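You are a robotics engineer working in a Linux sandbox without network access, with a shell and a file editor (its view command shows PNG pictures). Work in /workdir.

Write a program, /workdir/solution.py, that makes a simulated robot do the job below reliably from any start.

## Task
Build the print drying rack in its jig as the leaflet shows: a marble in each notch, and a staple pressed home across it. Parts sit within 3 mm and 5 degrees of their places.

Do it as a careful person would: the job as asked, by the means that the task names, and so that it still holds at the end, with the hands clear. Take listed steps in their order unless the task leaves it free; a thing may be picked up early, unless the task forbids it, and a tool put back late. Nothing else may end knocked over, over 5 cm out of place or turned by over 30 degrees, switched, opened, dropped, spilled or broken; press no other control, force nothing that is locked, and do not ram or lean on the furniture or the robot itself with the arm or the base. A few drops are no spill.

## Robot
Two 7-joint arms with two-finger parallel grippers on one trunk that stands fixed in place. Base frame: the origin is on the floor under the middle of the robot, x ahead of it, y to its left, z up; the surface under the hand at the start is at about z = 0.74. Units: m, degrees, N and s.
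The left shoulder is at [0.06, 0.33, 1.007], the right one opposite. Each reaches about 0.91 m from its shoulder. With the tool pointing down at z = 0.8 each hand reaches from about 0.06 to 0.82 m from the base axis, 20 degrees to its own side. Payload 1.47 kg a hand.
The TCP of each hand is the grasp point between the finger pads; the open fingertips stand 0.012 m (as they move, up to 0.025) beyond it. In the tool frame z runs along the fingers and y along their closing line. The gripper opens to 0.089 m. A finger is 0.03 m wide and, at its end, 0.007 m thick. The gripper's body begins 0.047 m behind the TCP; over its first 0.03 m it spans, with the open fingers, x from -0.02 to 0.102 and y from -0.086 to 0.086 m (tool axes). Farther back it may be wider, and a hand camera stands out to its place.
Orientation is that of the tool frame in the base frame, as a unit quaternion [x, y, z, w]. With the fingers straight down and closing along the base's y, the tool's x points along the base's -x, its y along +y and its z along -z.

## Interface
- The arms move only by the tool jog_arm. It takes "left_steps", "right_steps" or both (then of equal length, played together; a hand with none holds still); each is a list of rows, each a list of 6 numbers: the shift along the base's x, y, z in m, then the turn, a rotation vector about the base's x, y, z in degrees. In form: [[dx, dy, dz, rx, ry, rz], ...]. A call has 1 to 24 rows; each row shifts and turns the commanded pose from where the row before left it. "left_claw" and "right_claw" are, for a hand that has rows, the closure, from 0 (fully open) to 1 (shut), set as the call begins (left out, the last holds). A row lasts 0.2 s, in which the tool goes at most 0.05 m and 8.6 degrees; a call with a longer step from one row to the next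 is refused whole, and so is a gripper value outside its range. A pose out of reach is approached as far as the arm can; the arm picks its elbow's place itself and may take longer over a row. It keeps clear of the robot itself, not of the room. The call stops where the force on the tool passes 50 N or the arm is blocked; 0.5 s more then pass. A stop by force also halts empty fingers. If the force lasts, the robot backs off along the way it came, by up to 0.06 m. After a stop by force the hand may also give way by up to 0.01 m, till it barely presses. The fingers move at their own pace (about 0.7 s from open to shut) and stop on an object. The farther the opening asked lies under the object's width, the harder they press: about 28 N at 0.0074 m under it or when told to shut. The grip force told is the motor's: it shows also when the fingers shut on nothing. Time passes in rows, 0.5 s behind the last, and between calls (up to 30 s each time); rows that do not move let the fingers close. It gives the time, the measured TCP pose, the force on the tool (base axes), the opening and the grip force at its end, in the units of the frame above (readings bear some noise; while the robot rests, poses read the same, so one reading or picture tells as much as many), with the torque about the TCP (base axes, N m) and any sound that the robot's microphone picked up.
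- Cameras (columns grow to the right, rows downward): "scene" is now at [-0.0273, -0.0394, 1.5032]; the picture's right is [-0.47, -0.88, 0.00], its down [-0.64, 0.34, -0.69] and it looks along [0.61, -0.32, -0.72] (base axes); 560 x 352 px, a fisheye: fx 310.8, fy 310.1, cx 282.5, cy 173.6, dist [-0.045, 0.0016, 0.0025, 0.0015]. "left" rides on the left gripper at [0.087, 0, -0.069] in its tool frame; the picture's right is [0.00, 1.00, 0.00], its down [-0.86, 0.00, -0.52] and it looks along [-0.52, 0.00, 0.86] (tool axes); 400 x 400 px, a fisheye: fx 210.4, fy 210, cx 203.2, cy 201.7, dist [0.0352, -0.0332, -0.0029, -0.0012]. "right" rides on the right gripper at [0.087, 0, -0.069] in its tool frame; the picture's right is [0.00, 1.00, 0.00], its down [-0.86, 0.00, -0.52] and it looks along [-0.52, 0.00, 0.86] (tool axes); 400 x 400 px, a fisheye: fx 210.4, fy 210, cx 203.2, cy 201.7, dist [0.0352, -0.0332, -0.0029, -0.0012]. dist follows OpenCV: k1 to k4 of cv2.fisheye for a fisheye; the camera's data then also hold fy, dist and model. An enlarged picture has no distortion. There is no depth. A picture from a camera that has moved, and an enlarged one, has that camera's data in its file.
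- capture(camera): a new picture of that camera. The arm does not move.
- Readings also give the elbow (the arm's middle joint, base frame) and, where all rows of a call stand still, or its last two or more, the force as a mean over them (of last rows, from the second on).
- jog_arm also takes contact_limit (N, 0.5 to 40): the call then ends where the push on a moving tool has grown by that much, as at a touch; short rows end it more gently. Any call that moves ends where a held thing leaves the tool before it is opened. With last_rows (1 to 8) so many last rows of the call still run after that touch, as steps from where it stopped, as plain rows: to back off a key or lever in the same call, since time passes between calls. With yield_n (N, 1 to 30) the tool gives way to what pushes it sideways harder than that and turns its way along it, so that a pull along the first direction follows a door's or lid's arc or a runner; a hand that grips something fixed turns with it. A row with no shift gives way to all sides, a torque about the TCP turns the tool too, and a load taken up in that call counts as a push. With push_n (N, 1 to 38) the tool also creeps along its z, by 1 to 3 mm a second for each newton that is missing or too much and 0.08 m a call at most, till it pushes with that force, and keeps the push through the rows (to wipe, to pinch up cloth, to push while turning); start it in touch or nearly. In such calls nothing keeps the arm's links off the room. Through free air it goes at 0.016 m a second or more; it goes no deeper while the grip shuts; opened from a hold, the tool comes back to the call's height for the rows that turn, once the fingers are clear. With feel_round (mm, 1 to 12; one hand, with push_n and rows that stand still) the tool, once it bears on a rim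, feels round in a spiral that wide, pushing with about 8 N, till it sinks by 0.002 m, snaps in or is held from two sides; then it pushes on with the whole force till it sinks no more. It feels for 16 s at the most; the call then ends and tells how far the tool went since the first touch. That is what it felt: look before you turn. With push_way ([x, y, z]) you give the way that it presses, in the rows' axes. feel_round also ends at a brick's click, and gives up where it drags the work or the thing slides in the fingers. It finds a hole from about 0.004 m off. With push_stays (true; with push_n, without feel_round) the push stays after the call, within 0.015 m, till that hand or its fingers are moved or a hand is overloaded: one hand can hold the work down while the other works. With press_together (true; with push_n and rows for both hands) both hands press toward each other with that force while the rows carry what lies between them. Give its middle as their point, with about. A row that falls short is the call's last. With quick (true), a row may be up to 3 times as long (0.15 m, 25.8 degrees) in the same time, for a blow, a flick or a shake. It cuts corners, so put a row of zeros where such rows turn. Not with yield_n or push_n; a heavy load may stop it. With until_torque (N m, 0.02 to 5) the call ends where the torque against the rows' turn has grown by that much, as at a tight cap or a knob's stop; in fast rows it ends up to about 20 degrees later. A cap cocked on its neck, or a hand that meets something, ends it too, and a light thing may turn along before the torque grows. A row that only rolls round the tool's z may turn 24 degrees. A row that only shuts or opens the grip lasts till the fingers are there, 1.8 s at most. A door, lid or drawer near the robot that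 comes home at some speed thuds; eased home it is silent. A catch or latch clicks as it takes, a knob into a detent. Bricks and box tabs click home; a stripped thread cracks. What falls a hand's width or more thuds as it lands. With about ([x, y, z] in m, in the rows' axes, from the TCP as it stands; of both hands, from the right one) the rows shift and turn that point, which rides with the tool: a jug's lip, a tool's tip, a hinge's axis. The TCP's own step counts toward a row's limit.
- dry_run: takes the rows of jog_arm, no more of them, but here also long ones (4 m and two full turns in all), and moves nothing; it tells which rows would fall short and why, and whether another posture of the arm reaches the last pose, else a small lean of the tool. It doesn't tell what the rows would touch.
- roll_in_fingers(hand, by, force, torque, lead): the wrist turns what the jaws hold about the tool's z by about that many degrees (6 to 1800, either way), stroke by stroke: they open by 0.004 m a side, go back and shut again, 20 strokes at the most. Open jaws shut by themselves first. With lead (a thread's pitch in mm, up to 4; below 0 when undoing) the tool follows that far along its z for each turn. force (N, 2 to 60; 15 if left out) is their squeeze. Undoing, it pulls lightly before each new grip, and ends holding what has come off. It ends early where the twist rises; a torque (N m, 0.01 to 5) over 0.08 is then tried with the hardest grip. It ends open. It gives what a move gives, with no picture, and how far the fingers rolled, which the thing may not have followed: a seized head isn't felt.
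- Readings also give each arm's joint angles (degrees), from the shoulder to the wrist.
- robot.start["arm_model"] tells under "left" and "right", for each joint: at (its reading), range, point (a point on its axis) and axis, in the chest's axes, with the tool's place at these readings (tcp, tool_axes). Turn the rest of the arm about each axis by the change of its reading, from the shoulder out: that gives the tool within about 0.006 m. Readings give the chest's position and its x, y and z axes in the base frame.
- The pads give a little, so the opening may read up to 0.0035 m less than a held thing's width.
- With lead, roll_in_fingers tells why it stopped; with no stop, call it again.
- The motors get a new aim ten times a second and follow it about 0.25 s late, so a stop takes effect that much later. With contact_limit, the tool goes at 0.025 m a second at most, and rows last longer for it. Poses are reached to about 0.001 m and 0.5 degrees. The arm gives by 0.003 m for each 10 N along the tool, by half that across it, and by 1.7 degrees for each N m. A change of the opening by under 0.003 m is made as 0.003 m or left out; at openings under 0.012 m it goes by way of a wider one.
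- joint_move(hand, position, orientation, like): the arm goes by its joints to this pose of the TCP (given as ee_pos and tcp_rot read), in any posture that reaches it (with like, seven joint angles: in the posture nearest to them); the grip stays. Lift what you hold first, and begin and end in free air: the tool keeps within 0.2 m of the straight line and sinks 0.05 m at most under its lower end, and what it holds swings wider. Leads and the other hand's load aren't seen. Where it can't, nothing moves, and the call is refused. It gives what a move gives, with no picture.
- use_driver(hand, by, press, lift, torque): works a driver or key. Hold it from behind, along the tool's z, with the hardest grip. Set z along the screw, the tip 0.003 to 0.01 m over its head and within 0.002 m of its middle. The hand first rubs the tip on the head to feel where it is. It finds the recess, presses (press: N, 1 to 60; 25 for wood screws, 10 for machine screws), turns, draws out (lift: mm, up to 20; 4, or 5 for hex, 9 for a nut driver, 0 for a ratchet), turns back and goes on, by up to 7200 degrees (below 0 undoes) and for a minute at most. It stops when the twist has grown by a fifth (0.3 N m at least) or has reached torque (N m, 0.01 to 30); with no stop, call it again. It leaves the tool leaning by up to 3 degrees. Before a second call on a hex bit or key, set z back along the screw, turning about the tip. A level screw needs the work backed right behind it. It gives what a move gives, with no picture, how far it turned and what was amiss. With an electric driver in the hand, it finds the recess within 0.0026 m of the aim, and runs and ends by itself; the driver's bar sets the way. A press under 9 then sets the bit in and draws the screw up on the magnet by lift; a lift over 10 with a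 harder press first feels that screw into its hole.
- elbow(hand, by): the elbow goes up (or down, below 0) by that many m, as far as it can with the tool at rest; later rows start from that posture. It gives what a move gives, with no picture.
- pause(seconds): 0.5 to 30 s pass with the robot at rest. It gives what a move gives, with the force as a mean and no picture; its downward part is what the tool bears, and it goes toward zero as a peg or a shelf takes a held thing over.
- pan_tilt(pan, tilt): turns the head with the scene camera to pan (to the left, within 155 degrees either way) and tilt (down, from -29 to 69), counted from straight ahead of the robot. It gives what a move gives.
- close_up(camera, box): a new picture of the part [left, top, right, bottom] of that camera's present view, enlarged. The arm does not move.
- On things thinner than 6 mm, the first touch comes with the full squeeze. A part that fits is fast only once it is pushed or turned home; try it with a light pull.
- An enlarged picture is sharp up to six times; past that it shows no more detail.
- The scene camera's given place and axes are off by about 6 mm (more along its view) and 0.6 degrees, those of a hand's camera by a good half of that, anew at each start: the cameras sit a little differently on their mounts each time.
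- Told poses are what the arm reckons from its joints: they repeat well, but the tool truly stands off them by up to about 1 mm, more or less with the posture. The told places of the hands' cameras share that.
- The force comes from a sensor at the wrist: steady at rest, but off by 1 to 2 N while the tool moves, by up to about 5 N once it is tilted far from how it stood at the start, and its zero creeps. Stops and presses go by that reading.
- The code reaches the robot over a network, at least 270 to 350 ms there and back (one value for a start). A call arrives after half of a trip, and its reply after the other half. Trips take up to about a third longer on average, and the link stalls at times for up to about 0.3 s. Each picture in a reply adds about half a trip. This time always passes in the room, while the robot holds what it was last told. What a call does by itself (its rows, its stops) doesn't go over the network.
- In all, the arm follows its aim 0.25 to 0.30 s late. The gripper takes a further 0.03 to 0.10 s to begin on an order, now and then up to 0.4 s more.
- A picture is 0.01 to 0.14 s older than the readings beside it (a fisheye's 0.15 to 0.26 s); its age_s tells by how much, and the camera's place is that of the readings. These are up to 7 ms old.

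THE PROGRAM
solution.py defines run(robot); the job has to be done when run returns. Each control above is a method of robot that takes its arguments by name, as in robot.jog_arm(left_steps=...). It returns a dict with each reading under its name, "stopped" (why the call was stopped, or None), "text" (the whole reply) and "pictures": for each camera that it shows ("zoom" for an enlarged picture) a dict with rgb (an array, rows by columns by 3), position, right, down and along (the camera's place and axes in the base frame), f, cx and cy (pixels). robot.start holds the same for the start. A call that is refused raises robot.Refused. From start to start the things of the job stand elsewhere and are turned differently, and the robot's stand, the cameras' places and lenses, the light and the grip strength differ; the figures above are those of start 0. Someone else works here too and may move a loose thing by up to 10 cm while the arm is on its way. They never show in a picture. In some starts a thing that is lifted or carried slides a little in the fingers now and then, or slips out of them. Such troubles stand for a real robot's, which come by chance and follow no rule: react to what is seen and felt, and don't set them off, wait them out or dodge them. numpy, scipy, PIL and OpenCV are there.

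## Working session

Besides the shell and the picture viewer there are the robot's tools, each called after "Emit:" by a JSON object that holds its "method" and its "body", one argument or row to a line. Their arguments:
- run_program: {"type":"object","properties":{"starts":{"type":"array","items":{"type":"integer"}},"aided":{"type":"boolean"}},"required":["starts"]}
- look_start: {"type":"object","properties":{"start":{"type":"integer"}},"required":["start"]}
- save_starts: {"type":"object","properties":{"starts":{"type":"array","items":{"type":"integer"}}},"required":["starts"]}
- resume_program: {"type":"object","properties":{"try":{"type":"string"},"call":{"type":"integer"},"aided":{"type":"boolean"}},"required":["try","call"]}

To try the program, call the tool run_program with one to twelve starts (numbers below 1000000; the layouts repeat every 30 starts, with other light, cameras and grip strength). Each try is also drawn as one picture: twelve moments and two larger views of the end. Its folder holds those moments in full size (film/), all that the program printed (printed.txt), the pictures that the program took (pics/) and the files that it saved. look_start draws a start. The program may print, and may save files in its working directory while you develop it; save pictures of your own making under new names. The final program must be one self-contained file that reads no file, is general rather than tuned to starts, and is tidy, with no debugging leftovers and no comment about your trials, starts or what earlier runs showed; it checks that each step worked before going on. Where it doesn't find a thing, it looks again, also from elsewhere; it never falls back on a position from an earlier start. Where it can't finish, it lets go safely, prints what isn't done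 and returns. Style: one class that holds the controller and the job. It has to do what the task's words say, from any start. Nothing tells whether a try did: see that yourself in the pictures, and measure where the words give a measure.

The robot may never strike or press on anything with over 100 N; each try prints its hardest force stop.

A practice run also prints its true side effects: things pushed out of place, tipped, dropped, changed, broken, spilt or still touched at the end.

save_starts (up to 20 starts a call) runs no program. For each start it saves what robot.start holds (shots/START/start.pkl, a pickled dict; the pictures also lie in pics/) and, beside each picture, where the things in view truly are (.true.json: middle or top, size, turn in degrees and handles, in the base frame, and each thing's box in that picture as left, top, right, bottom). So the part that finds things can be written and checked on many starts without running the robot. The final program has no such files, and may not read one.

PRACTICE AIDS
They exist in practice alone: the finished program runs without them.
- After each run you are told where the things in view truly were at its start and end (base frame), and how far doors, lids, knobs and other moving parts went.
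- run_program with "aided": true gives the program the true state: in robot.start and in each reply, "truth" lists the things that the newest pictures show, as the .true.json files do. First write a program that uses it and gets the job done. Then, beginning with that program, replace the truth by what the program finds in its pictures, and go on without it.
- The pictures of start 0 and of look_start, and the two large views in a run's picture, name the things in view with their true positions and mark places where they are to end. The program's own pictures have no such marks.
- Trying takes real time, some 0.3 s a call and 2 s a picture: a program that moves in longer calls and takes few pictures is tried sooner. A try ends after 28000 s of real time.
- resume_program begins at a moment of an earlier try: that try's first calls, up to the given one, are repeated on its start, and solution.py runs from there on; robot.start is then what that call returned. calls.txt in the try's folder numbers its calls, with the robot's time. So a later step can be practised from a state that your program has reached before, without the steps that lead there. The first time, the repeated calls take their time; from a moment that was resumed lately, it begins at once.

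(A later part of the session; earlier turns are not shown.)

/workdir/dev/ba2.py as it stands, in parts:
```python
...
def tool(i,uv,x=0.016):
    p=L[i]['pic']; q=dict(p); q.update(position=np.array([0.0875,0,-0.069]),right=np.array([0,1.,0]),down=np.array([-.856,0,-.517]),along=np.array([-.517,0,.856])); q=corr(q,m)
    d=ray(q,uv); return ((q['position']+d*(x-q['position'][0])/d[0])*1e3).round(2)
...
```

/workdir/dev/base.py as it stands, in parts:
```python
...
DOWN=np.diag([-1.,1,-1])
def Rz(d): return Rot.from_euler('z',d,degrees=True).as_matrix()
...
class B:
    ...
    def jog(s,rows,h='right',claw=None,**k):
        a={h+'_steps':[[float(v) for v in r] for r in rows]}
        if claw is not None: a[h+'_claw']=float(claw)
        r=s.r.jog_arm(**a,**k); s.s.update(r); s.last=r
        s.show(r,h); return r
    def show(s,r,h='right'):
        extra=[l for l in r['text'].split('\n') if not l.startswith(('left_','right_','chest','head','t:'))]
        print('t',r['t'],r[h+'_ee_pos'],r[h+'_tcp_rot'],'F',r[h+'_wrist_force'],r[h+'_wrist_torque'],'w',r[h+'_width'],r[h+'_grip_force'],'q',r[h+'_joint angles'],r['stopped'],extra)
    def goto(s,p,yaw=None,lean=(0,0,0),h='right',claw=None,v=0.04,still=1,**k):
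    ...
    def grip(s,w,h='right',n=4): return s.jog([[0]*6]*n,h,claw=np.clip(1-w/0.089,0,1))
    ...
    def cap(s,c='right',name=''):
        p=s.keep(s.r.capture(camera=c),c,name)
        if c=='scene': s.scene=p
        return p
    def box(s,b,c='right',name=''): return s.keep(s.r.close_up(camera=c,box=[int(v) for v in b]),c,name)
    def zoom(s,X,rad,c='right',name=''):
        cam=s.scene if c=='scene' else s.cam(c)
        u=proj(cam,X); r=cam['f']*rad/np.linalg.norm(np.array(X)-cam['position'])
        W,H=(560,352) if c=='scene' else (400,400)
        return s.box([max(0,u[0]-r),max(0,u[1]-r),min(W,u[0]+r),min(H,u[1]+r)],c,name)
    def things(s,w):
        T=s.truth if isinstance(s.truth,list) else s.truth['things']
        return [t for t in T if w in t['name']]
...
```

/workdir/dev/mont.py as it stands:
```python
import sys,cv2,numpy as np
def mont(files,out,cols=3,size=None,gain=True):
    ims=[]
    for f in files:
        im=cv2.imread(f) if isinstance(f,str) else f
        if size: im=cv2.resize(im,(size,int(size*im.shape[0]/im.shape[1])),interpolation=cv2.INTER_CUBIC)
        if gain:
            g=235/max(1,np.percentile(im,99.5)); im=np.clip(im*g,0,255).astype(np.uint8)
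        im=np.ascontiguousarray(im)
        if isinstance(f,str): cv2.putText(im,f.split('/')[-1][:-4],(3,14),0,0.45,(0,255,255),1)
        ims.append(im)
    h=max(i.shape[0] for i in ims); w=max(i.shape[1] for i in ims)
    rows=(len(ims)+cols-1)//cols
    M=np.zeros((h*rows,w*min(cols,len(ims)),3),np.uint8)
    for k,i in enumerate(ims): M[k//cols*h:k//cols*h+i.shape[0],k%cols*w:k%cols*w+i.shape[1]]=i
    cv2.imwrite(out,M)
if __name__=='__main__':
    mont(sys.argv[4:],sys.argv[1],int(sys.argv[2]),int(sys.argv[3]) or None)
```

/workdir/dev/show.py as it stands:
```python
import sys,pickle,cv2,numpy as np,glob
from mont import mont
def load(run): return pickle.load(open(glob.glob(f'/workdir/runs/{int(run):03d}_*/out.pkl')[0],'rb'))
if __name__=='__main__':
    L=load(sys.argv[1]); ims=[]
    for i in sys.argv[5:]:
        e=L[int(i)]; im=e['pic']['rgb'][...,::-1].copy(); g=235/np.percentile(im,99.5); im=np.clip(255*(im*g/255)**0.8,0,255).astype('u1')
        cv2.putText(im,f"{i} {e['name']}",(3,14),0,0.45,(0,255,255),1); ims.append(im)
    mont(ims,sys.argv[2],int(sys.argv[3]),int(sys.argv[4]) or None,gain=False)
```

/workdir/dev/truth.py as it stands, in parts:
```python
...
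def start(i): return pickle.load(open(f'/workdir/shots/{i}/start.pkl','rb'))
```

View /workdir/dev/a.png

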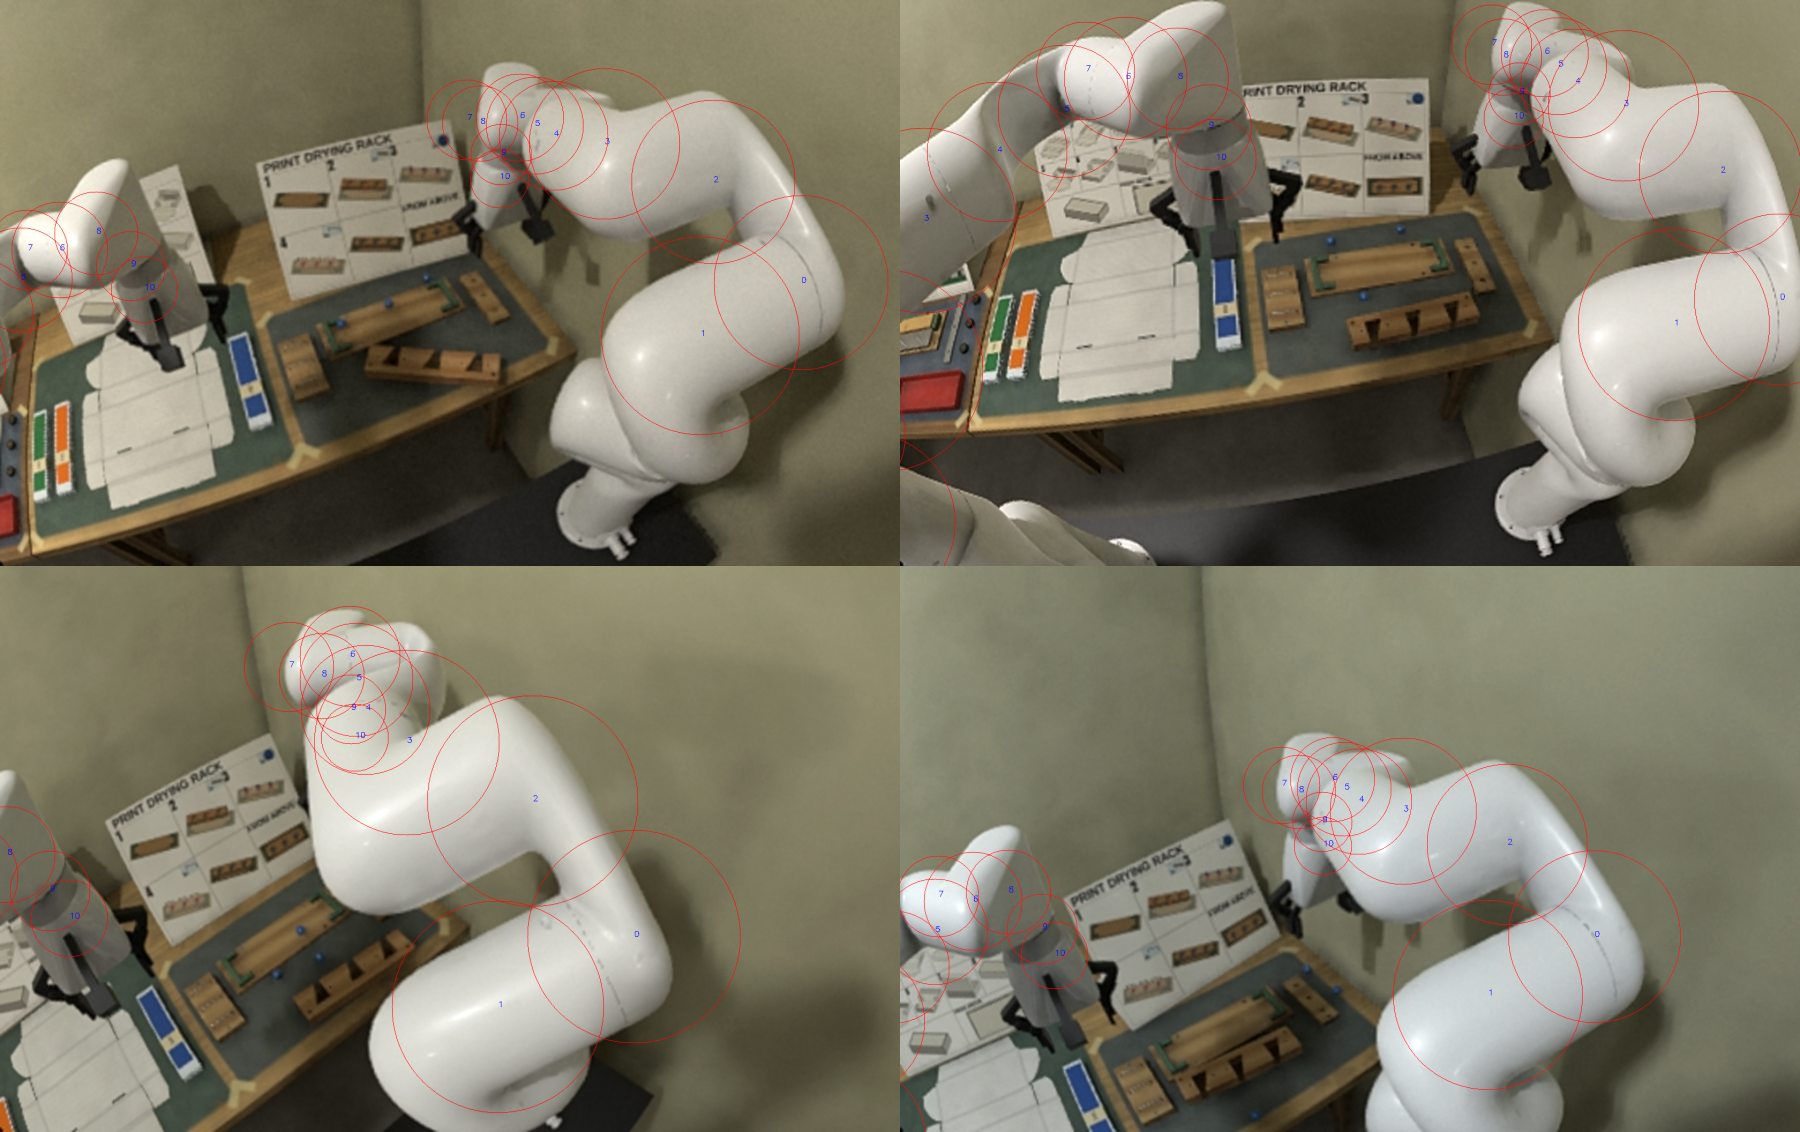

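```bash
cd /workdir; cat > dev/base2.py <<'E'
def fk(M,q,chest=np.array([0,0,1.007])):
    R=np.eye(3); t=np.zeros(3); P=[];A=[]
    ax=np.array(M['axis']); ax/=np.linalg.norm(ax,axis=1)[:,None]
    rs=Rot.from_rotvec(ax*np.radians(np.array(q)-M['at'])[:,None]).as_matrix()
    for p,a,r in zip(np.array(M['point']),ax,rs):
        P.append(R@p+t+chest); A.append(R@a)
        t=t+R@(p-r@p); R=R@r
    return np.array(P),np.array(A),R@M['tcp']+t+chest,R@np.array(M['tool_axes']).T
def ik(M,p,R,sw=22,yaw=90):
    from scipy.optimize import least_squares
    def res(q):
        P,A,t,Rt=fk(M,q); d=P[4]-P[0]; d/=np.linalg.norm(d); l=np.cross([0,0,1],d); l/=np.linalg.norm(l); u=np.cross(d,l); e=P[3]-P[0]
        return np.r_[(t-p)*1e3,Rot.from_matrix(Rt@R.T).as_rotvec(degrees=True)*3,(np.degrees(np.arctan2(e@l,e@u))-sw)*.3]
    lo,hi=np.array(M['range']).T
    r=least_squares(res,[-90,-25,75,120,25,60,np.clip(160-yaw,-160,160)],bounds=(lo+3,hi-3))
    return r.x,r.fun
def jm(s,p,yaw,lean=(0,0,0),sw=22):
    R=Rot.from_rotvec(lean,degrees=True).as_matrix()@Rz(yaw)@DOWN
    q,f=ik(s.r.start['arm_model']['right'],np.array(p),R,sw,yaw)
    print('jm',p,yaw,lean,q.round(1),np.abs(f).max().round(2))
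    r=s.r.joint_move(hand='right',position=[float(v) for v in p],orientation=list(map(float,Rot.from_matrix(R).as_quat())),like=list(map(float,q)))
    s.s.update(r); s.show(r); s.yaw['right']=yaw; return r
B.jm=jm
E
cat > dev/e2.py <<'E'
def main(b):
    b.goto([0.40,0.25,1.05],h='left')
    J=np.array([0.585,-0.205,0.749]); RL=np.array([0.4395,-0.2333,0.766]); S=np.array([0.545,-0.005,0.76])
    b.jm([0.585,-0.205,0.9],90); b.jog([[0]*6],claw=1)
    b.goto([0.585,-0.205,0.80],90)
    for k in range(3): b.jog([[0]*6])
    for d in ([.0003,0,0],[.0003,0,0],[.0003,0,0],[-.0003,0,0],[-.0003,0,0],[0,.0005,0],[0,.0005,0],[0,-.001,0],[0,0,-.003],[0,0,-.003],[0,0,-.003],[0,0,-.006]):
        print(d); b.jog([d+[0,0,0]])
    r=b.r.pause(seconds=1); b.show(r)
    b.jog([[0,0,-0.001,0,0,0]]*16,contact_limit=4); b.jog([[0]*6]*3)
    b.jog([[0,0,-0.001,0,0,0],[0]*6,[0]*6]);b.jog([[0,0,-0.001,0,0,0],[0]*6,[0]*6])
    b.goto([0.585,-0.205,0.85],90,claw=0.15)
    # leaflet
    b.jm([0.62,-0.28,0.95],10,(0,-20,0)); b.cap(); b.zoom([0.765,-0.285,0.81],0.06,name='leaf'); b.zoom([0.765,-0.285,0.80],0.03,name='leaf'); b.zoom([0.785,-0.15,0.80],0.06,name='leaf')
    # rail
    b.jm([0.4395,-0.2333,0.84],92.8); b.goto([0.4395,-0.2333,0.770],92.8); b.grip(0.0); b.cap(name='railgrip')
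    b.goto([0.4395,-0.2333,0.82],92.8); b.jm([0.585,-0.205,0.82],90); b.goto([0.585,-0.205,0.797],90); b.cap(name='railhover'); b.box([120,30,290,250],name='railhover')
    b.jog([[0,0,-0.002,0,0,0]]*12,contact_limit=8); b.jog([[0]*6]*3); b.grip(0.068); b.goto([0.585,-0.205,0.84],90); b.cap(name='railin')
    # marbles
    for M,(u,v) in (([0.515,-0.157],(-0.003,-0.003)),([0.671,-0.273],(0.076-0.003,0.002))):
        b.jm(M+[0.84],20); b.grip(0.04); b.goto(M+[0.769],20); b.grip(0.015); b.box([160,200,250,290],name='marblegrip'); b.goto(M+[0.84],20)
        N=[0.585+v,-0.205-u]
        b.jm(N+[0.83],90); b.goto(N+[0.802],90); b.box([160,200,250,290],name='marblehover'); b.grip(0.03); b.goto([N[0],N[1]+0.06,0.83],90); b.zoom(N+[0.765],0.035,name='marblein')
        print(b.things('marble'),b.things('notched'))
    b.jm([0.545,-0.005,0.83],90); b.grip(0.02); b.goto([0.545,-0.005,0.785],90); b.box([170,190,240,260],name='pregrip'); b.grip(0);  b.box([170,190,240,260],name='grip')
    b.jog([[0,0,0.002,0,0,0]]*2); b.jog([[0,0,0.004,0,0,0]]*8); b.box([170,190,240,260],name='lifted')
    b.jm([0.47,-0.15,0.82],90); b.box([170,190,240,260],name='overmat')
    b.jm([0.582,-0.205,0.83],90); b.goto([0.582,-0.205,0.817],90); b.box([170,190,240,260],name='hover')
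    b.cap('scene'); b.zoom([0.582,-0.205,0.78],0.08,'scene',name='scene')
    print(b.things('staple'))
    b.jog([[0,0,-0.001,0,0,0]]*14,contact_limit=15); b.jog([[0]*6]*3); b.box([170,190,240,260],name='in'); print(b.things('staple'))
E
cat dev/base.py dev/base2.py dev/e2.py > solution.py
```

```text
(no output)
```

Emit:
{"method": "run_program", "body": {
  "starts": [3],
  "aided": true
}}

```text
start 3: the program ran to its end; ended at 127 s after 87 calls; force stops 0; side effects: br staple1 is still touched; picture: runs/005_start3/film.png
truly, at the start (base frame, m): notched rail middle [0.44, -0.233, 0.753], turned -87.0 degrees; blue marble middle [0.668, -0.122, 0.75], turned -127.0 degrees; blue marble middle [0.515, -0.157, 0.75], turned 145.0 degrees; blue marble middle [0.671, -0.273, 0.75], turned 39.0 degrees; wire staple middle [0.5, -0.005, 0.757], turned -90.0 degrees; wire staple middle [0.545, -0.005, 0.757], turned -90.0 degrees; wire staple middle [0.59, -0.005, 0.757], turned -90.0 degrees; white sample box right front ear middle [0.478, 0.187, 0.741], turned to -0.0 degrees (shut 90.0, open 0.0); blue bundle middle [0.565, 0.105, 0.748], turned 0.0 degrees; white sample box right side middle [0.565, 0.187, 0.741], turned to 0.0 degrees (shut 90.0, open 0.0)
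truly, at the end (base frame, m): notched rail middle [0.584, -0.204, 0.762], turned -90.0 degrees; blue marble middle [0.668, -0.122, 0.75], turned -127.0 degrees; blue marble middle [0.582, -0.202, 0.763], turned -140.0 degrees; blue marble middle [0.586, -0.277, 0.763], turned 109.0 degrees; wire staple middle [0.581, -0.204, 0.775], turned -90.0 degrees; wire staple middle [0.59, -0.005, 0.757], turned -90.0 degrees; drying rack leaflet middle [0.836, -0.156, 0.873], turned -99.0 degrees; blue bundle middle [0.565, 0.105, 0.748], turned 0.0 degrees; white sample box inner wall middle [0.418, 0.34, 0.741], turned to -0.0 degrees (shut 90.0, open 0.0); white sample box right front ear middle [0.478, 0.187, 0.741], turned to -0.0 degrees (shut 90.0, open 0.0); white sample box wall top middle [0.447, 0.34, 0.741], turned to -0.0 degrees (shut 90.0, open 0.0); white sample box front wall middle [0.477, 0.34, 0.741], turned to -0.0 degrees (shut 90.0, open 0.0); white sample box right side middle [0.565, 0.187, 0.741], turned to 0.0 degrees (shut 90.0, open 0.0); white sample box middle [0.565, 0.34, 0.741], turned -90.0 degrees; white sample box left front ear middle [0.478, 0.493, 0.741], turned to -0.0 degrees (shut 90.0, open 0.0); white sample box right back ear middle [0.653, 0.187, 0.741], turned to 0.0 degrees (shut 90.0, open 0.0)
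truly, parts that move: white sample box right front ear turns from 90 (shut) to 0 (open) degrees: -0 at the start, -0 to -0 on the way, -0 at the end; white sample box right side turns from 90 (shut) to 0 (open) degrees: 0 at the start, 0 to 0 on the way, 0 at the end; white sample box inner wall turns from 90 (shut) to 0 (open) degrees: -0 at the start, -0 to -0 on the way, -0 at the end; white sample box wall top turns from 90 (shut) to 0 (open) degrees: -0 at the start, -0 to -0 on the way, -0 at the end; white sample box front wall turns from 90 (shut) to 0 (open) degrees: -0 at the start, -0 to -0 on the way, -0 at the end; white sample box left front ear turns from 90 (shut) to 0 (open) degrees: -0 at the start, -0 to -0 on the way, -0 at the end; white sample box right back ear turns from 90 (shut) to 0 (open) degrees: 0 at the start, 0 to 0 on the way, 0 at the end; white sample box back wall turns from 90 (shut) to 0 (open) degrees: -0 at the start, -0 to -0 on the way, -0 at the end
w a turn about the tool's z of: [80.0, -290.0]"]
pic 16 lifted right [ 0.5449 -0.0927  0.8907] 1165.3
jm [0.47, -0.15, 0.82] 90 (0, 0, 0) [-90.2 -23.7 113.  130.9  32.1  44.1  90.4] 0.0
t 115.2 [0.4697, -0.15, 0.8196] [0.707, -0.707, 0.001, -0.001] F [0.4, -0.1, 0.5] [0.02, 0.05, 0.01] w 0.0032 25.0 q [-88.1, -25.6, 110.8, 130.9, 34.8, 44.9, 88.6] None []
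pic 17 overmat right [ 0.4693 -0.2376  0.8887] 1165.3
jm [0.582, -0.205, 0.83] 90 (0, 0, 0) [-125.1  -30.9  133.8  110.2   28.5   50.9   84.2] 0.0
t 117.6 [0.5826, -0.2048, 0.8303] [0.708, -0.706, 0.0, -0.001] F [0.7, 0.1, 0.0] [-0.02, 0.1, 0.01] w 0.0032 24.4 q [-123.3, -32.0, 131.5, 109.9, 30.5, 51.7, 82.8] None []
goto right [ 0.582 -0.205  0.817] 90 (0, 0, 0)
t 118.9 [0.5815, -0.2056, 0.8169] [0.708, -0.706, 0.0, -0.001] F [0.2, -0.1, 0.4] [0.03, 0.01, 0.01] w 0.0032 24.5 q [-123.6, -33.4, 132.2, 110.6, 32.1, 50.2, 81.7] None ["right joints allow a turn about the tool's z of: [110.0, -270.0]"]
pic 18 hover right [ 0.5815 -0.293   0.886 ] 1165.3
pic 19  scene [-0.0242 -0.0172  1.4961] 310.8
pic 20 scene scene [-0.0242 -0.0172  1.4961] 2089.0
[{'name': 'wire staple', 'centre': [0.5, -0.005, 0.757], 'size': [0.051, 0.003, 0.021], 'yaw': -90.0, 'tilt': 0, 'foot_top_z': [0.746, 0.767]}, {'name': 'wire staple', 'centre': [0.581, -0.204, 0.789], 'size': [0.051, 0.003, 0.021], 'yaw': -90.0, 'tilt': 1, 'foot_top_z': [0.778, 0.8]}, {'name': 'wire staple', 'centre': [0.59, -0.005, 0.757], 'size': [0.051, 0.003, 0.021], 'yaw': -90.0, 'tilt': 0, 'foot_top_z': [0.746, 0.767]}]
t 124.3 [0.5815, -0.205, 0.803] [0.708, -0.706, 0.0, -0.001] F [0.2, -0.1, 0.1] [0.02, 0.01, 0.01] w 0.0032 24.7 q [-124.3, -35.0, 133.2, 110.8, 33.8, 48.8, 80.7] None ["right joints allow a turn about the tool's z of: [110.0, -270.0]"]
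t 125.9 [0.5815, -0.205, 0.8032] [0.708, -0.706, 0.0, -0.001] F [0.1, -0.1, 0.1] [0.02, 0.0, 0.01] w 0.0032 24.5 q [-124.3, -35.0, 133.2, 110.8, 33.8, 48.8, 80.7] None ["right joints allow a turn about the tool's z of: [110.0, -270.0]"]
pic 21 in right [ 0.5816 -0.293   0.8718] 1165.3
[{'name': 'wire staple', 'centre': [0.5, -0.005, 0.757], 'size': [0.051, 0.003, 0.021], 'yaw': -90.0, 'tilt': 0, 'foot_top_z': [0.746, 0.767]}, {'name': 'wire staple', 'centre': [0.581, -0.204, 0.775], 'size': [0.051, 0.003, 0.021], 'yaw': -90.0, 'tilt': 1, 'foot_top_z': [0.764, 0.786]}, {'name': 'wire staple', 'centre': [0.59, -0.005, 0.757], 'size': [0.051, 0.003, 0.021], 'yaw': -90.0, 'tilt': 0, 'foot_top_z': [0.746, 0.767]}]
```

```bash
cd /workdir; cat > dev/pr.sh <<'E'
d=$(ls -d /workdir/runs/* | tail -1); echo $d
sed -e 's/"right joints allow a turn about the tool.s z of: [^"]*"//' -e 's/ None \[\]//' -e 's/, /,/g' $d/printed.txt | grep -v "^pic" | if [ -z "$1" ]; then sed 's/ q \[[^]]*\]//'; else cat; fi | cut -c1-420
E
bash dev/pr.sh
```

```text
/workdir/runs/005_start3
goto left [0.4  0.25 1.05] 0.0 (0,0,0)
t 2.2 [0.3999,0.2498,1.0501] [0.0,1.0,-0.001,0.001] F [0.1,-0.1,0.2] [0.02,0.02,0.01] w 0.0888 0.0 None ["left joints allow a turn about the tool's z of: [80.0,-360.0]"]
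jm [0.585,-0.205,0.9] 90 (0,0,0) [-119.9  -26.4  126.3  105.7   24.4   60.2   86.8] 0.0
t 4.8 [0.5853,-0.2045,0.9005] [0.708,-0.707,0.001,-0.002] F [0.1,0.2,0.1] [-0.01,0.01,0.0] w 0.0888 0.1
t 6.8 [0.5847,-0.2049,0.8998] [0.707,-0.707,-0.001,-0.001] F [0.1,0.1,-0.1] [-0.02,0.01,0.0] w 0.0 23.1
goto right [ 0.585 -0.205  0.8  ] 90 (0,0,0)
t 8.5 [0.5855,-0.2052,0.8001] [0.707,-0.707,0.001,0.0] F [0.0,-0.2,0.2] [0.02,-0.01,0.01] w 0.0 22.4
t 9.6 [0.5855,-0.2052,0.8004] [0.707,-0.707,0.001,0.0] F [-0.1,-0.2,0.3] [0.03,-0.02,0.0] w 0.0 22.1
t 10.7 [0.5855,-0.2052,0.8003] [0.707,-0.707,0.001,0.0] F [0.0,-0.2,0.2] [0.02,-0.01,0.0] w 0.0 22.2
t 11.9 [0.5855,-0.2052,0.8003] [0.707,-0.707,0.001,0.0] F [0.0,-0.1,0.2] [0.01,0.0,0.0] w 0.0 22.6
[0.0003,0,0]
t 13.0 [0.5855,-0.2052,0.8003] [0.707,-0.707,0.001,0.0] F [0.0,-0.1,0.2] [0.02,-0.01,0.0] w 0.0 23.0
[0.0003,0,0]
t 14.1 [0.5855,-0.2052,0.8003] [0.707,-0.707,0.001,0.0] F [0.0,-0.2,0.2] [0.03,-0.01,0.0] w 0.0 22.1
[0.0003,0,0]
t 15.2 [0.5863,-0.2055,0.8002] [0.707,-0.707,0.001,0.0] F [0.2,-0.1,0.1] [0.01,0.03,0.0] w 0.0 23.2
[-0.0003,0,0]
t 16.4 [0.5863,-0.2055,0.8002] [0.707,-0.707,0.001,0.0] F [0.3,-0.2,0.1] [0.03,0.04,0.0] w 0.0 22.9
[-0.0003,0,0]
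t 17.5 [0.5852,-0.2052,0.8002] [0.707,-0.707,0.001,0.0] F [0.3,0.0,0.1] [0.0,0.05,-0.01] w 0.0 23.2
[0,0.0005,0]
t 18.6 [0.5855,-0.204,0.8003] [0.707,-0.707,0.001,0.0] F [0.1,-0.2,0.1] [0.04,0.01,0.0] w 0.0 22.9
[0,0.0005,0]
t 19.7 [0.5855,-0.204,0.8003] [0.707,-0.707,0.001,0.0] F [0.3,-0.3,0.2] [0.04,0.04,0.0] w 0.0 22.7
[0,-0.001,0]
t 20.9 [0.5852,-0.205,0.8004] [0.707,-0.707,0.001,0.0] F [0.2,-0.1,-0.1] [0.01,0.02,0.0] w 0.0 22.8
[0,0,-0.003]
t 22.0 [0.5853,-0.2051,0.7972] [0.707,-0.707,0.001,0.0] F [0.1,-0.2,-0.1] [0.03,0.01,0.0] w 0.0 22.7
[0,0,-0.003]
t 23.1 [0.5853,-0.205,0.7941] [0.707,-0.707,0.001,0.0] F [0.0,0.0,0.0] [0.0,-0.01,0.01] w 0.0 23.1
[0,0,-0.003]
t 24.2 [0.5853,-0.205,0.7913] [0.707,-0.707,0.001,0.0] F [0.1,-0.4,-0.4] [0.06,0.01,0.0] w 0.0 23.1
[0,0,-0.006]
t 25.4 [0.5854,-0.2053,0.7851] [0.707,-0.707,0.001,0.0] F [0.2,0.1,0.0] [-0.01,0.02,0.0] w 0.0 22.7
t 27.3 [0.5854,-0.2052,0.7853] [0.707,-0.707,0.001,0.0] F [0.0,0.0,0.1] [0.0,-0.01,0.0] w 0.0 22.7
t 30.9 [0.5858,-0.2052,0.7734] [0.707,-0.707,0.001,0.0] F [0.1,0.0,0.1] [0.0,0.01,0.01] w 0.0 23.3 stopped in row 14 (right hand): the force on the tool changed by as much as was asked; the commanded pose now lies on the row's line,as far along as the tool got [,"stopped in row 14 (right hand): the force on the tool changed by as much as was asked; the commanded pose now lies on the row's line,as far along as the too
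t 32.5 [0.5858,-0.2052,0.7734] [0.707,-0.707,0.001,0.0] F [0.1,-0.1,0.0] [0.02,0.01,0.01] w 0.0 22.4
t 34.0 [0.5859,-0.2052,0.7734] [0.707,-0.707,0.001,-0.001] F [-0.5,-0.2,2.6] [0.05,0.02,0.02] w 0.0 22.5
t 35.5 [0.5859,-0.2052,0.7734] [0.707,-0.707,0.001,-0.001] F [-1.5,-0.2,4.7] [0.04,0.06,0.0] w 0.0 22.9
goto right [ 0.585 -0.205  0.85 ] 90 (0,0,0)
t 37.0 [0.5851,-0.2052,0.8485] [-0.707,0.708,-0.001,-0.002] F [0.0,-0.2,-0.2] [0.03,-0.01,0.0] w 0.076 0.0
jm [0.62,-0.28,0.95] 10 (0,-20,0) [-103.9  -21.3  104.8  118.1   30.5   39.1  154.6] 0.0
t 39.6 [0.6198,-0.2798,0.95] [-0.084,0.981,-0.015,0.172] F [0.1,-0.2,0.1] [0.03,0.0,-0.01] w 0.076 0.0
jm [0.4395,-0.2333,0.84] 92.8 (0,0,0) [-69.1 -21.5  83.7 141.8  30.9  45.   78.3] 0.0
t 44.4 [0.4391,-0.2339,0.8399] [0.724,-0.69,0.0,0.001] F [0.2,0.1,0.0] [-0.02,0.03,0.01] w 0.076 0.1
goto right [ 0.4395 -0.2333  0.77  ] 92.8 (0,0,0)
t 45.9 [0.4395,-0.2329,0.7703] [0.726,-0.688,-0.001,-0.002] F [-0.1,-0.4,0.0] [0.06,-0.02,0.01] w 0.076 0.1
t 48.1 [0.4394,-0.2329,0.7704] [0.726,-0.688,-0.001,-0.002] F [-1.0,-0.6,1.0] [0.03,-0.06,0.0] w 0.056 28.5
goto right [ 0.4395 -0.2333  0.82  ] 92.8 (0,0,0)
t 50.1 [0.4392,-0.2335,0.8196] [0.723,-0.691,-0.001,-0.001] F [0.0,-0.2,-2.0] [0.03,-0.02,0.0] w 0.056 28.0
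jm [0.585,-0.205,0.82] 90 (0,0,0) [-126.7  -32.1  135.6  109.8   29.    49.9   83.9] 0.0
t 52.2 [0.5854,-0.2051,0.8192] [0.708,-0.707,0.0,0.001] F [0.6,0.3,-1.9] [-0.05,0.09,0.01] w 0.056 28.1
goto right [ 0.585 -0.205  0.797] 90 (0,0,0)
t 53.6 [0.5842,-0.2049,0.7971] [-0.707,0.707,-0.001,0.0] F [0.3,-0.3,-2.2] [0.04,0.04,0.0] w 0.056 27.9
t 58.1 [0.585,-0.205,0.7796] [0.708,-0.707,0.0,-0.001] F [0.0,-0.3,-2.0] [0.05,0.0,0.01] w 0.056 27.2 stopped in row 12 (right hand): the force on the tool changed by as much as was asked; the commanded pose now lies on the row's line,as far along as the tool got [,"stopped in row 12 (right hand): the force on the tool changed by as much as was asked; the commanded pose now lies on the row's line,as far along as the 
t 59.6 [0.5845,-0.2051,0.7795] [-0.707,0.707,0.0,0.001] F [1.1,-0.9,-1.2] [0.11,0.0,-0.04] w 0.056 28.1
t 61.5 [0.5845,-0.205,0.7795] [-0.707,0.707,0.0,0.001] F [0.1,0.0,0.2] [0.0,0.0,0.0] w 0.0676 0.1
goto right [ 0.585 -0.205  0.84 ] 90 (0,0,0)
t 63.1 [0.5849,-0.2046,0.8392] [-0.707,0.707,0.0,0.001] F [0.0,-0.3,0.2] [0.04,-0.02,0.01] w 0.0676 0.1
jm [0.515,-0.157,0.84] 20 (0,0,0) [-102.5  -25.2  120.2  121.7   29.2   48.9  160. ] 0.0
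t 66.2 [0.5148,-0.1563,0.8402] [-0.174,0.985,-0.001,0.001] F [0.0,-0.4,0.0] [0.07,0.0,0.0] w 0.0676 0.2
t 68.3 [0.5148,-0.1565,0.8403] [-0.174,0.985,-0.001,0.001] F [0.0,-0.3,0.0] [0.06,-0.01,0.0] w 0.0396 0.0
goto right [ 0.515 -0.157  0.769] 20 (0,0,0)
t 69.8 [0.5161,-0.1594,0.7721] [-0.171,0.985,-0.001,0.001] F [-3.7,-3.9,11.4] [-0.2,-0.15,-0.1] w 0.0404 2.1
t 71.7 [0.5175,-0.1619,0.7737] [-0.171,0.985,-0.003,0.003] F [-0.1,-5.4,10.7] [-0.22,-0.08,-0.04] w 0.02 16.0
goto right [ 0.515 -0.157  0.84 ] 20 (0,0,0)
t 73.8 [0.5129,-0.1533,0.8345] [-0.176,0.984,0.005,-0.005] F [0.4,0.1,-0.4] [0.0,0.05,0.0] w 0.02 15.9
jm [0.582,-0.20199999999999999,0.83] 90 (0,0,0) [-124.9  -31.   134.   110.    28.5   51.    84.6] 0.0
t 76.4 [0.5819,-0.202,0.8294] [-0.707,0.708,0.0,-0.001] F [-0.1,0.3,-0.4] [-0.04,-0.01,0.01] w 0.02 15.9
goto right [ 0.582 -0.202  0.802] 90 (0,0,0)
t 77.9 [0.582,-0.2022,0.8029] [-0.706,0.708,0.001,0.001] F [-0.1,-0.2,0.0] [0.03,-0.02,0.01] w 0.02 16.9
t 80.4 [0.582,-0.2022,0.8029] [-0.707,0.707,0.001,0.001] F [0.0,-0.2,0.1] [0.04,-0.01,0.01] w 0.0296 0.0
goto right [ 0.582 -0.142  0.83 ] 90 (0,0,0)
t 81.9 [0.5817,-0.1417,0.83] [0.707,-0.707,0.002,0.001] F [0.0,-0.3,0.0] [0.04,0.0,0.01] w 0.0296 0.0
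[{'name': 'blue marble','centre': [0.668,-0.122,0.75],'size': [0.02,0.02,0.02],'yaw': -127.0,'tilt': 0,'foot_top_z': [0.74,0.76]},{'name': 'blue marble','centre': [0.582,-0.203,0.763],'size': [0.02,0.02,0.02],'yaw': -140.0,'tilt': 32,'foot_top_z': [0.747,0.779]},{'name': 'blue marble','centre': [0.671,-0.273,0.75],'size': [0.02,0.02,0.02],'yaw': 39.0,'tilt': 0,'foot_top_z': [0.74,0.76]}] [{'name': 'notched rail','cen
jm [0.671,-0.273,0.84] 20 (0,0,0) [-148.1  -40.5  145.2   88.4   25.5   59.2  150.3] 0.0
t 84.7 [0.6714,-0.2724,0.8403] [-0.174,0.985,0.0,-0.001] F [0.1,-0.4,-0.1] [0.05,0.0,0.0] w 0.0296 0.1
t 86.7 [0.6713,-0.2725,0.8402] [-0.174,0.985,0.0,-0.001] F [0.0,-0.2,-0.2] [0.01,-0.01,0.01] w 0.0396 0.0
goto right [ 0.671 -0.273  0.769] 20 (0,0,0)
t 88.2 [0.671,-0.2741,0.7686] [-0.174,0.985,0.0,-0.001] F [0.3,-0.3,-0.3] [0.04,0.05,0.01] w 0.0396 0.0
t 90.3 [0.6711,-0.2738,0.769] [-0.174,0.985,0.0,-0.001] F [0.2,-0.2,-0.2] [0.03,0.04,0.02] w 0.02 18.0
goto right [ 0.671 -0.273  0.84 ] 20 (0,0,0)
t 92.4 [0.6706,-0.2731,0.8396] [-0.175,0.985,0.0,0.003] F [0.4,-0.2,-0.2] [0.03,0.05,0.01] w 0.02 18.0
jm [0.587,-0.27799999999999997,0.83] 90 (0,0,0) [-131.2  -30.1  132.4  112.    28.7   50.4   76.1] 0.0
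t 95.0 [0.5872,-0.2779,0.8301] [-0.705,0.709,-0.001,-0.001] F [0.1,-0.2,-0.1] [0.03,0.01,0.01] w 0.02 18.4
goto right [ 0.587 -0.278  0.802] 90 (0,0,0)
t 96.3 [0.5869,-0.2779,0.8015] [0.708,-0.706,0.001,0.001] F [0.2,-0.3,-0.1] [0.05,0.03,0.0] w 0.02 18.1
t 98.8 [0.5869,-0.2782,0.8018] [0.709,-0.705,0.0,-0.001] F [0.1,-0.4,0.1] [0.06,-0.01,0.0] w 0.0304 0.0
goto right [ 0.587 -0.218  0.83 ] 90 (0,0,0)
t 100.3 [0.5866,-0.2172,0.8302] [0.709,-0.705,0.001,-0.001] F [0.1,-0.2,0.0] [0.04,0.0,0.01] w 0.0304 0.1
[{'name': 'blue marble','centre': [0.668,-0.122,0.75],'size': [0.02,0.02,0.02],'yaw': -127.0,'tilt': 0,'foot_top_z': [0.74,0.76]},{'name': 'blue marble','centre': [0.582,-0.203,0.763],'size': [0.02,0.02,0.02],'yaw': -140.0,'tilt': 32,'foot_top_z': [0.747,0.779]},{'name': 'blue marble','centre': [0.586,-0.277,0.763],'size': [0.02,0.02,0.02],'yaw': 109.0,'tilt': 5,'foot_top_z': [0.752,0.774]}] [{'name': 'notched rail',
jm [0.545,-0.005,0.83] 90 (0,0,0) [-114.6  -36.8  141.7   97.7   26.9   55.   106.9] 0.0
t 102.4 [0.545,-0.0043,0.83] [-0.706,0.708,0.0,0.0] F [0.3,0.1,0.0] [0.0,0.04,0.01] w 0.0304 0.0
t 104.3 [0.5449,-0.0044,0.83] [-0.707,0.708,0.001,0.001] F [0.1,0.0,0.2] [0.02,0.0,0.01] w 0.0204 0.1
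goto right [ 0.545 -0.005  0.785] 90 (0,0,0)
t 105.9 [0.5452,-0.006,0.7845] [-0.707,0.708,0.001,0.001] F [0.0,0.2,0.0] [-0.03,0.0,0.01] w 0.0204 0.0
t 108.4 [0.5451,-0.0058,0.7847] [-0.707,0.708,-0.002,-0.003] F [-0.6,-0.4,0.0] [0.08,-0.05,0.02] w 0.0032 25.1
t 110.3 [0.5451,-0.0059,0.7893] [-0.706,0.708,-0.002,-0.003] F [0.4,0.2,-0.2] [-0.02,-0.03,0.01] w 0.0032 24.5
t 112.8 [0.5449,-0.0057,0.8214] [-0.706,0.708,-0.002,-0.003] F [-0.1,0.0,-0.1] [0.0,-0.02,0.0] w 0.0032 25.0
jm [0.47,-0.15,0.82] 90 (0,0,0) [-90.2 -23.7 113.  130.9  32.1  44.1  90.4] 0.0
t 115.2 [0.4697,-0.15,0.8196] [0.707,-0.707,0.001,-0.001] F [0.4,-0.1,0.5] [0.02,0.05,0.01] w 0.0032 25.0
jm [0.582,-0.205,0.83] 90 (0,0,0) [-125.1  -30.9  133.8  110.2   28.5   50.9   84.2] 0.0
t 117.6 [0.5826,-0.2048,0.8303] [0.708,-0.706,0.0,-0.001] F [0.7,0.1,0.0] [-0.02,0.1,0.01] w 0.0032 24.4
goto right [ 0.582 -0.205  0.817] 90 (0,0,0)
t 118.9 [0.5815,-0.2056,0.8169] [0.708,-0.706,0.0,-0.001] F [0.2,-0.1,0.4] [0.03,0.01,0.01] w 0.0032 24.5
[{'name': 'wire staple','centre': [0.5,-0.005,0.757],'size': [0.051,0.003,0.021],'yaw': -90.0,'tilt': 0,'foot_top_z': [0.746,0.767]},{'name': 'wire staple','centre': [0.581,-0.204,0.789],'size': [0.051,0.003,0.021],'yaw': -90.0,'tilt': 1,'foot_top_z': [0.778,0.8]},{'name': 'wire staple','centre': [0.59,-0.005,0.757],'size': [0.051,0.003,0.021],'yaw': -90.0,'tilt': 0,'foot_top_z': [0.746,0.767]}]
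t 124.3 [0.5815,-0.205,0.803] [0.708,-0.706,0.0,-0.001] F [0.2,-0.1,0.1] [0.02,0.01,0.01] w 0.0032 24.7
t 125.9 [0.5815,-0.205,0.8032] [0.708,-0.706,0.0,-0.001] F [0.1,-0.1,0.1] [0.02,0.0,0.01] w 0.0032 24.5
[{'name': 'wire staple','centre': [0.5,-0.005,0.757],'size': [0.051,0.003,0.021],'yaw': -90.0,'tilt': 0,'foot_top_z': [0.746,0.767]},{'name': 'wire staple','centre': [0.581,-0.204,0.775],'size': [0.051,0.003,0.021],'yaw': -90.0,'tilt': 1,'foot_top_z': [0.764,0.786]},{'name': 'wire staple','centre': [0.59,-0.005,0.757],'size': [0.051,0.003,0.021],'yaw': -90.0,'tilt': 0,'foot_top_z': [0.746,0.767]}]
```

```bash
cd /workdir/dev; python3 show.py 5 a.png 3 640 1 2 3; python3 show.py 5 b.png 5 384 5 6 8 9 10 14 15 16 17 18 21 20 7 13 
```

```text
(no output)
```

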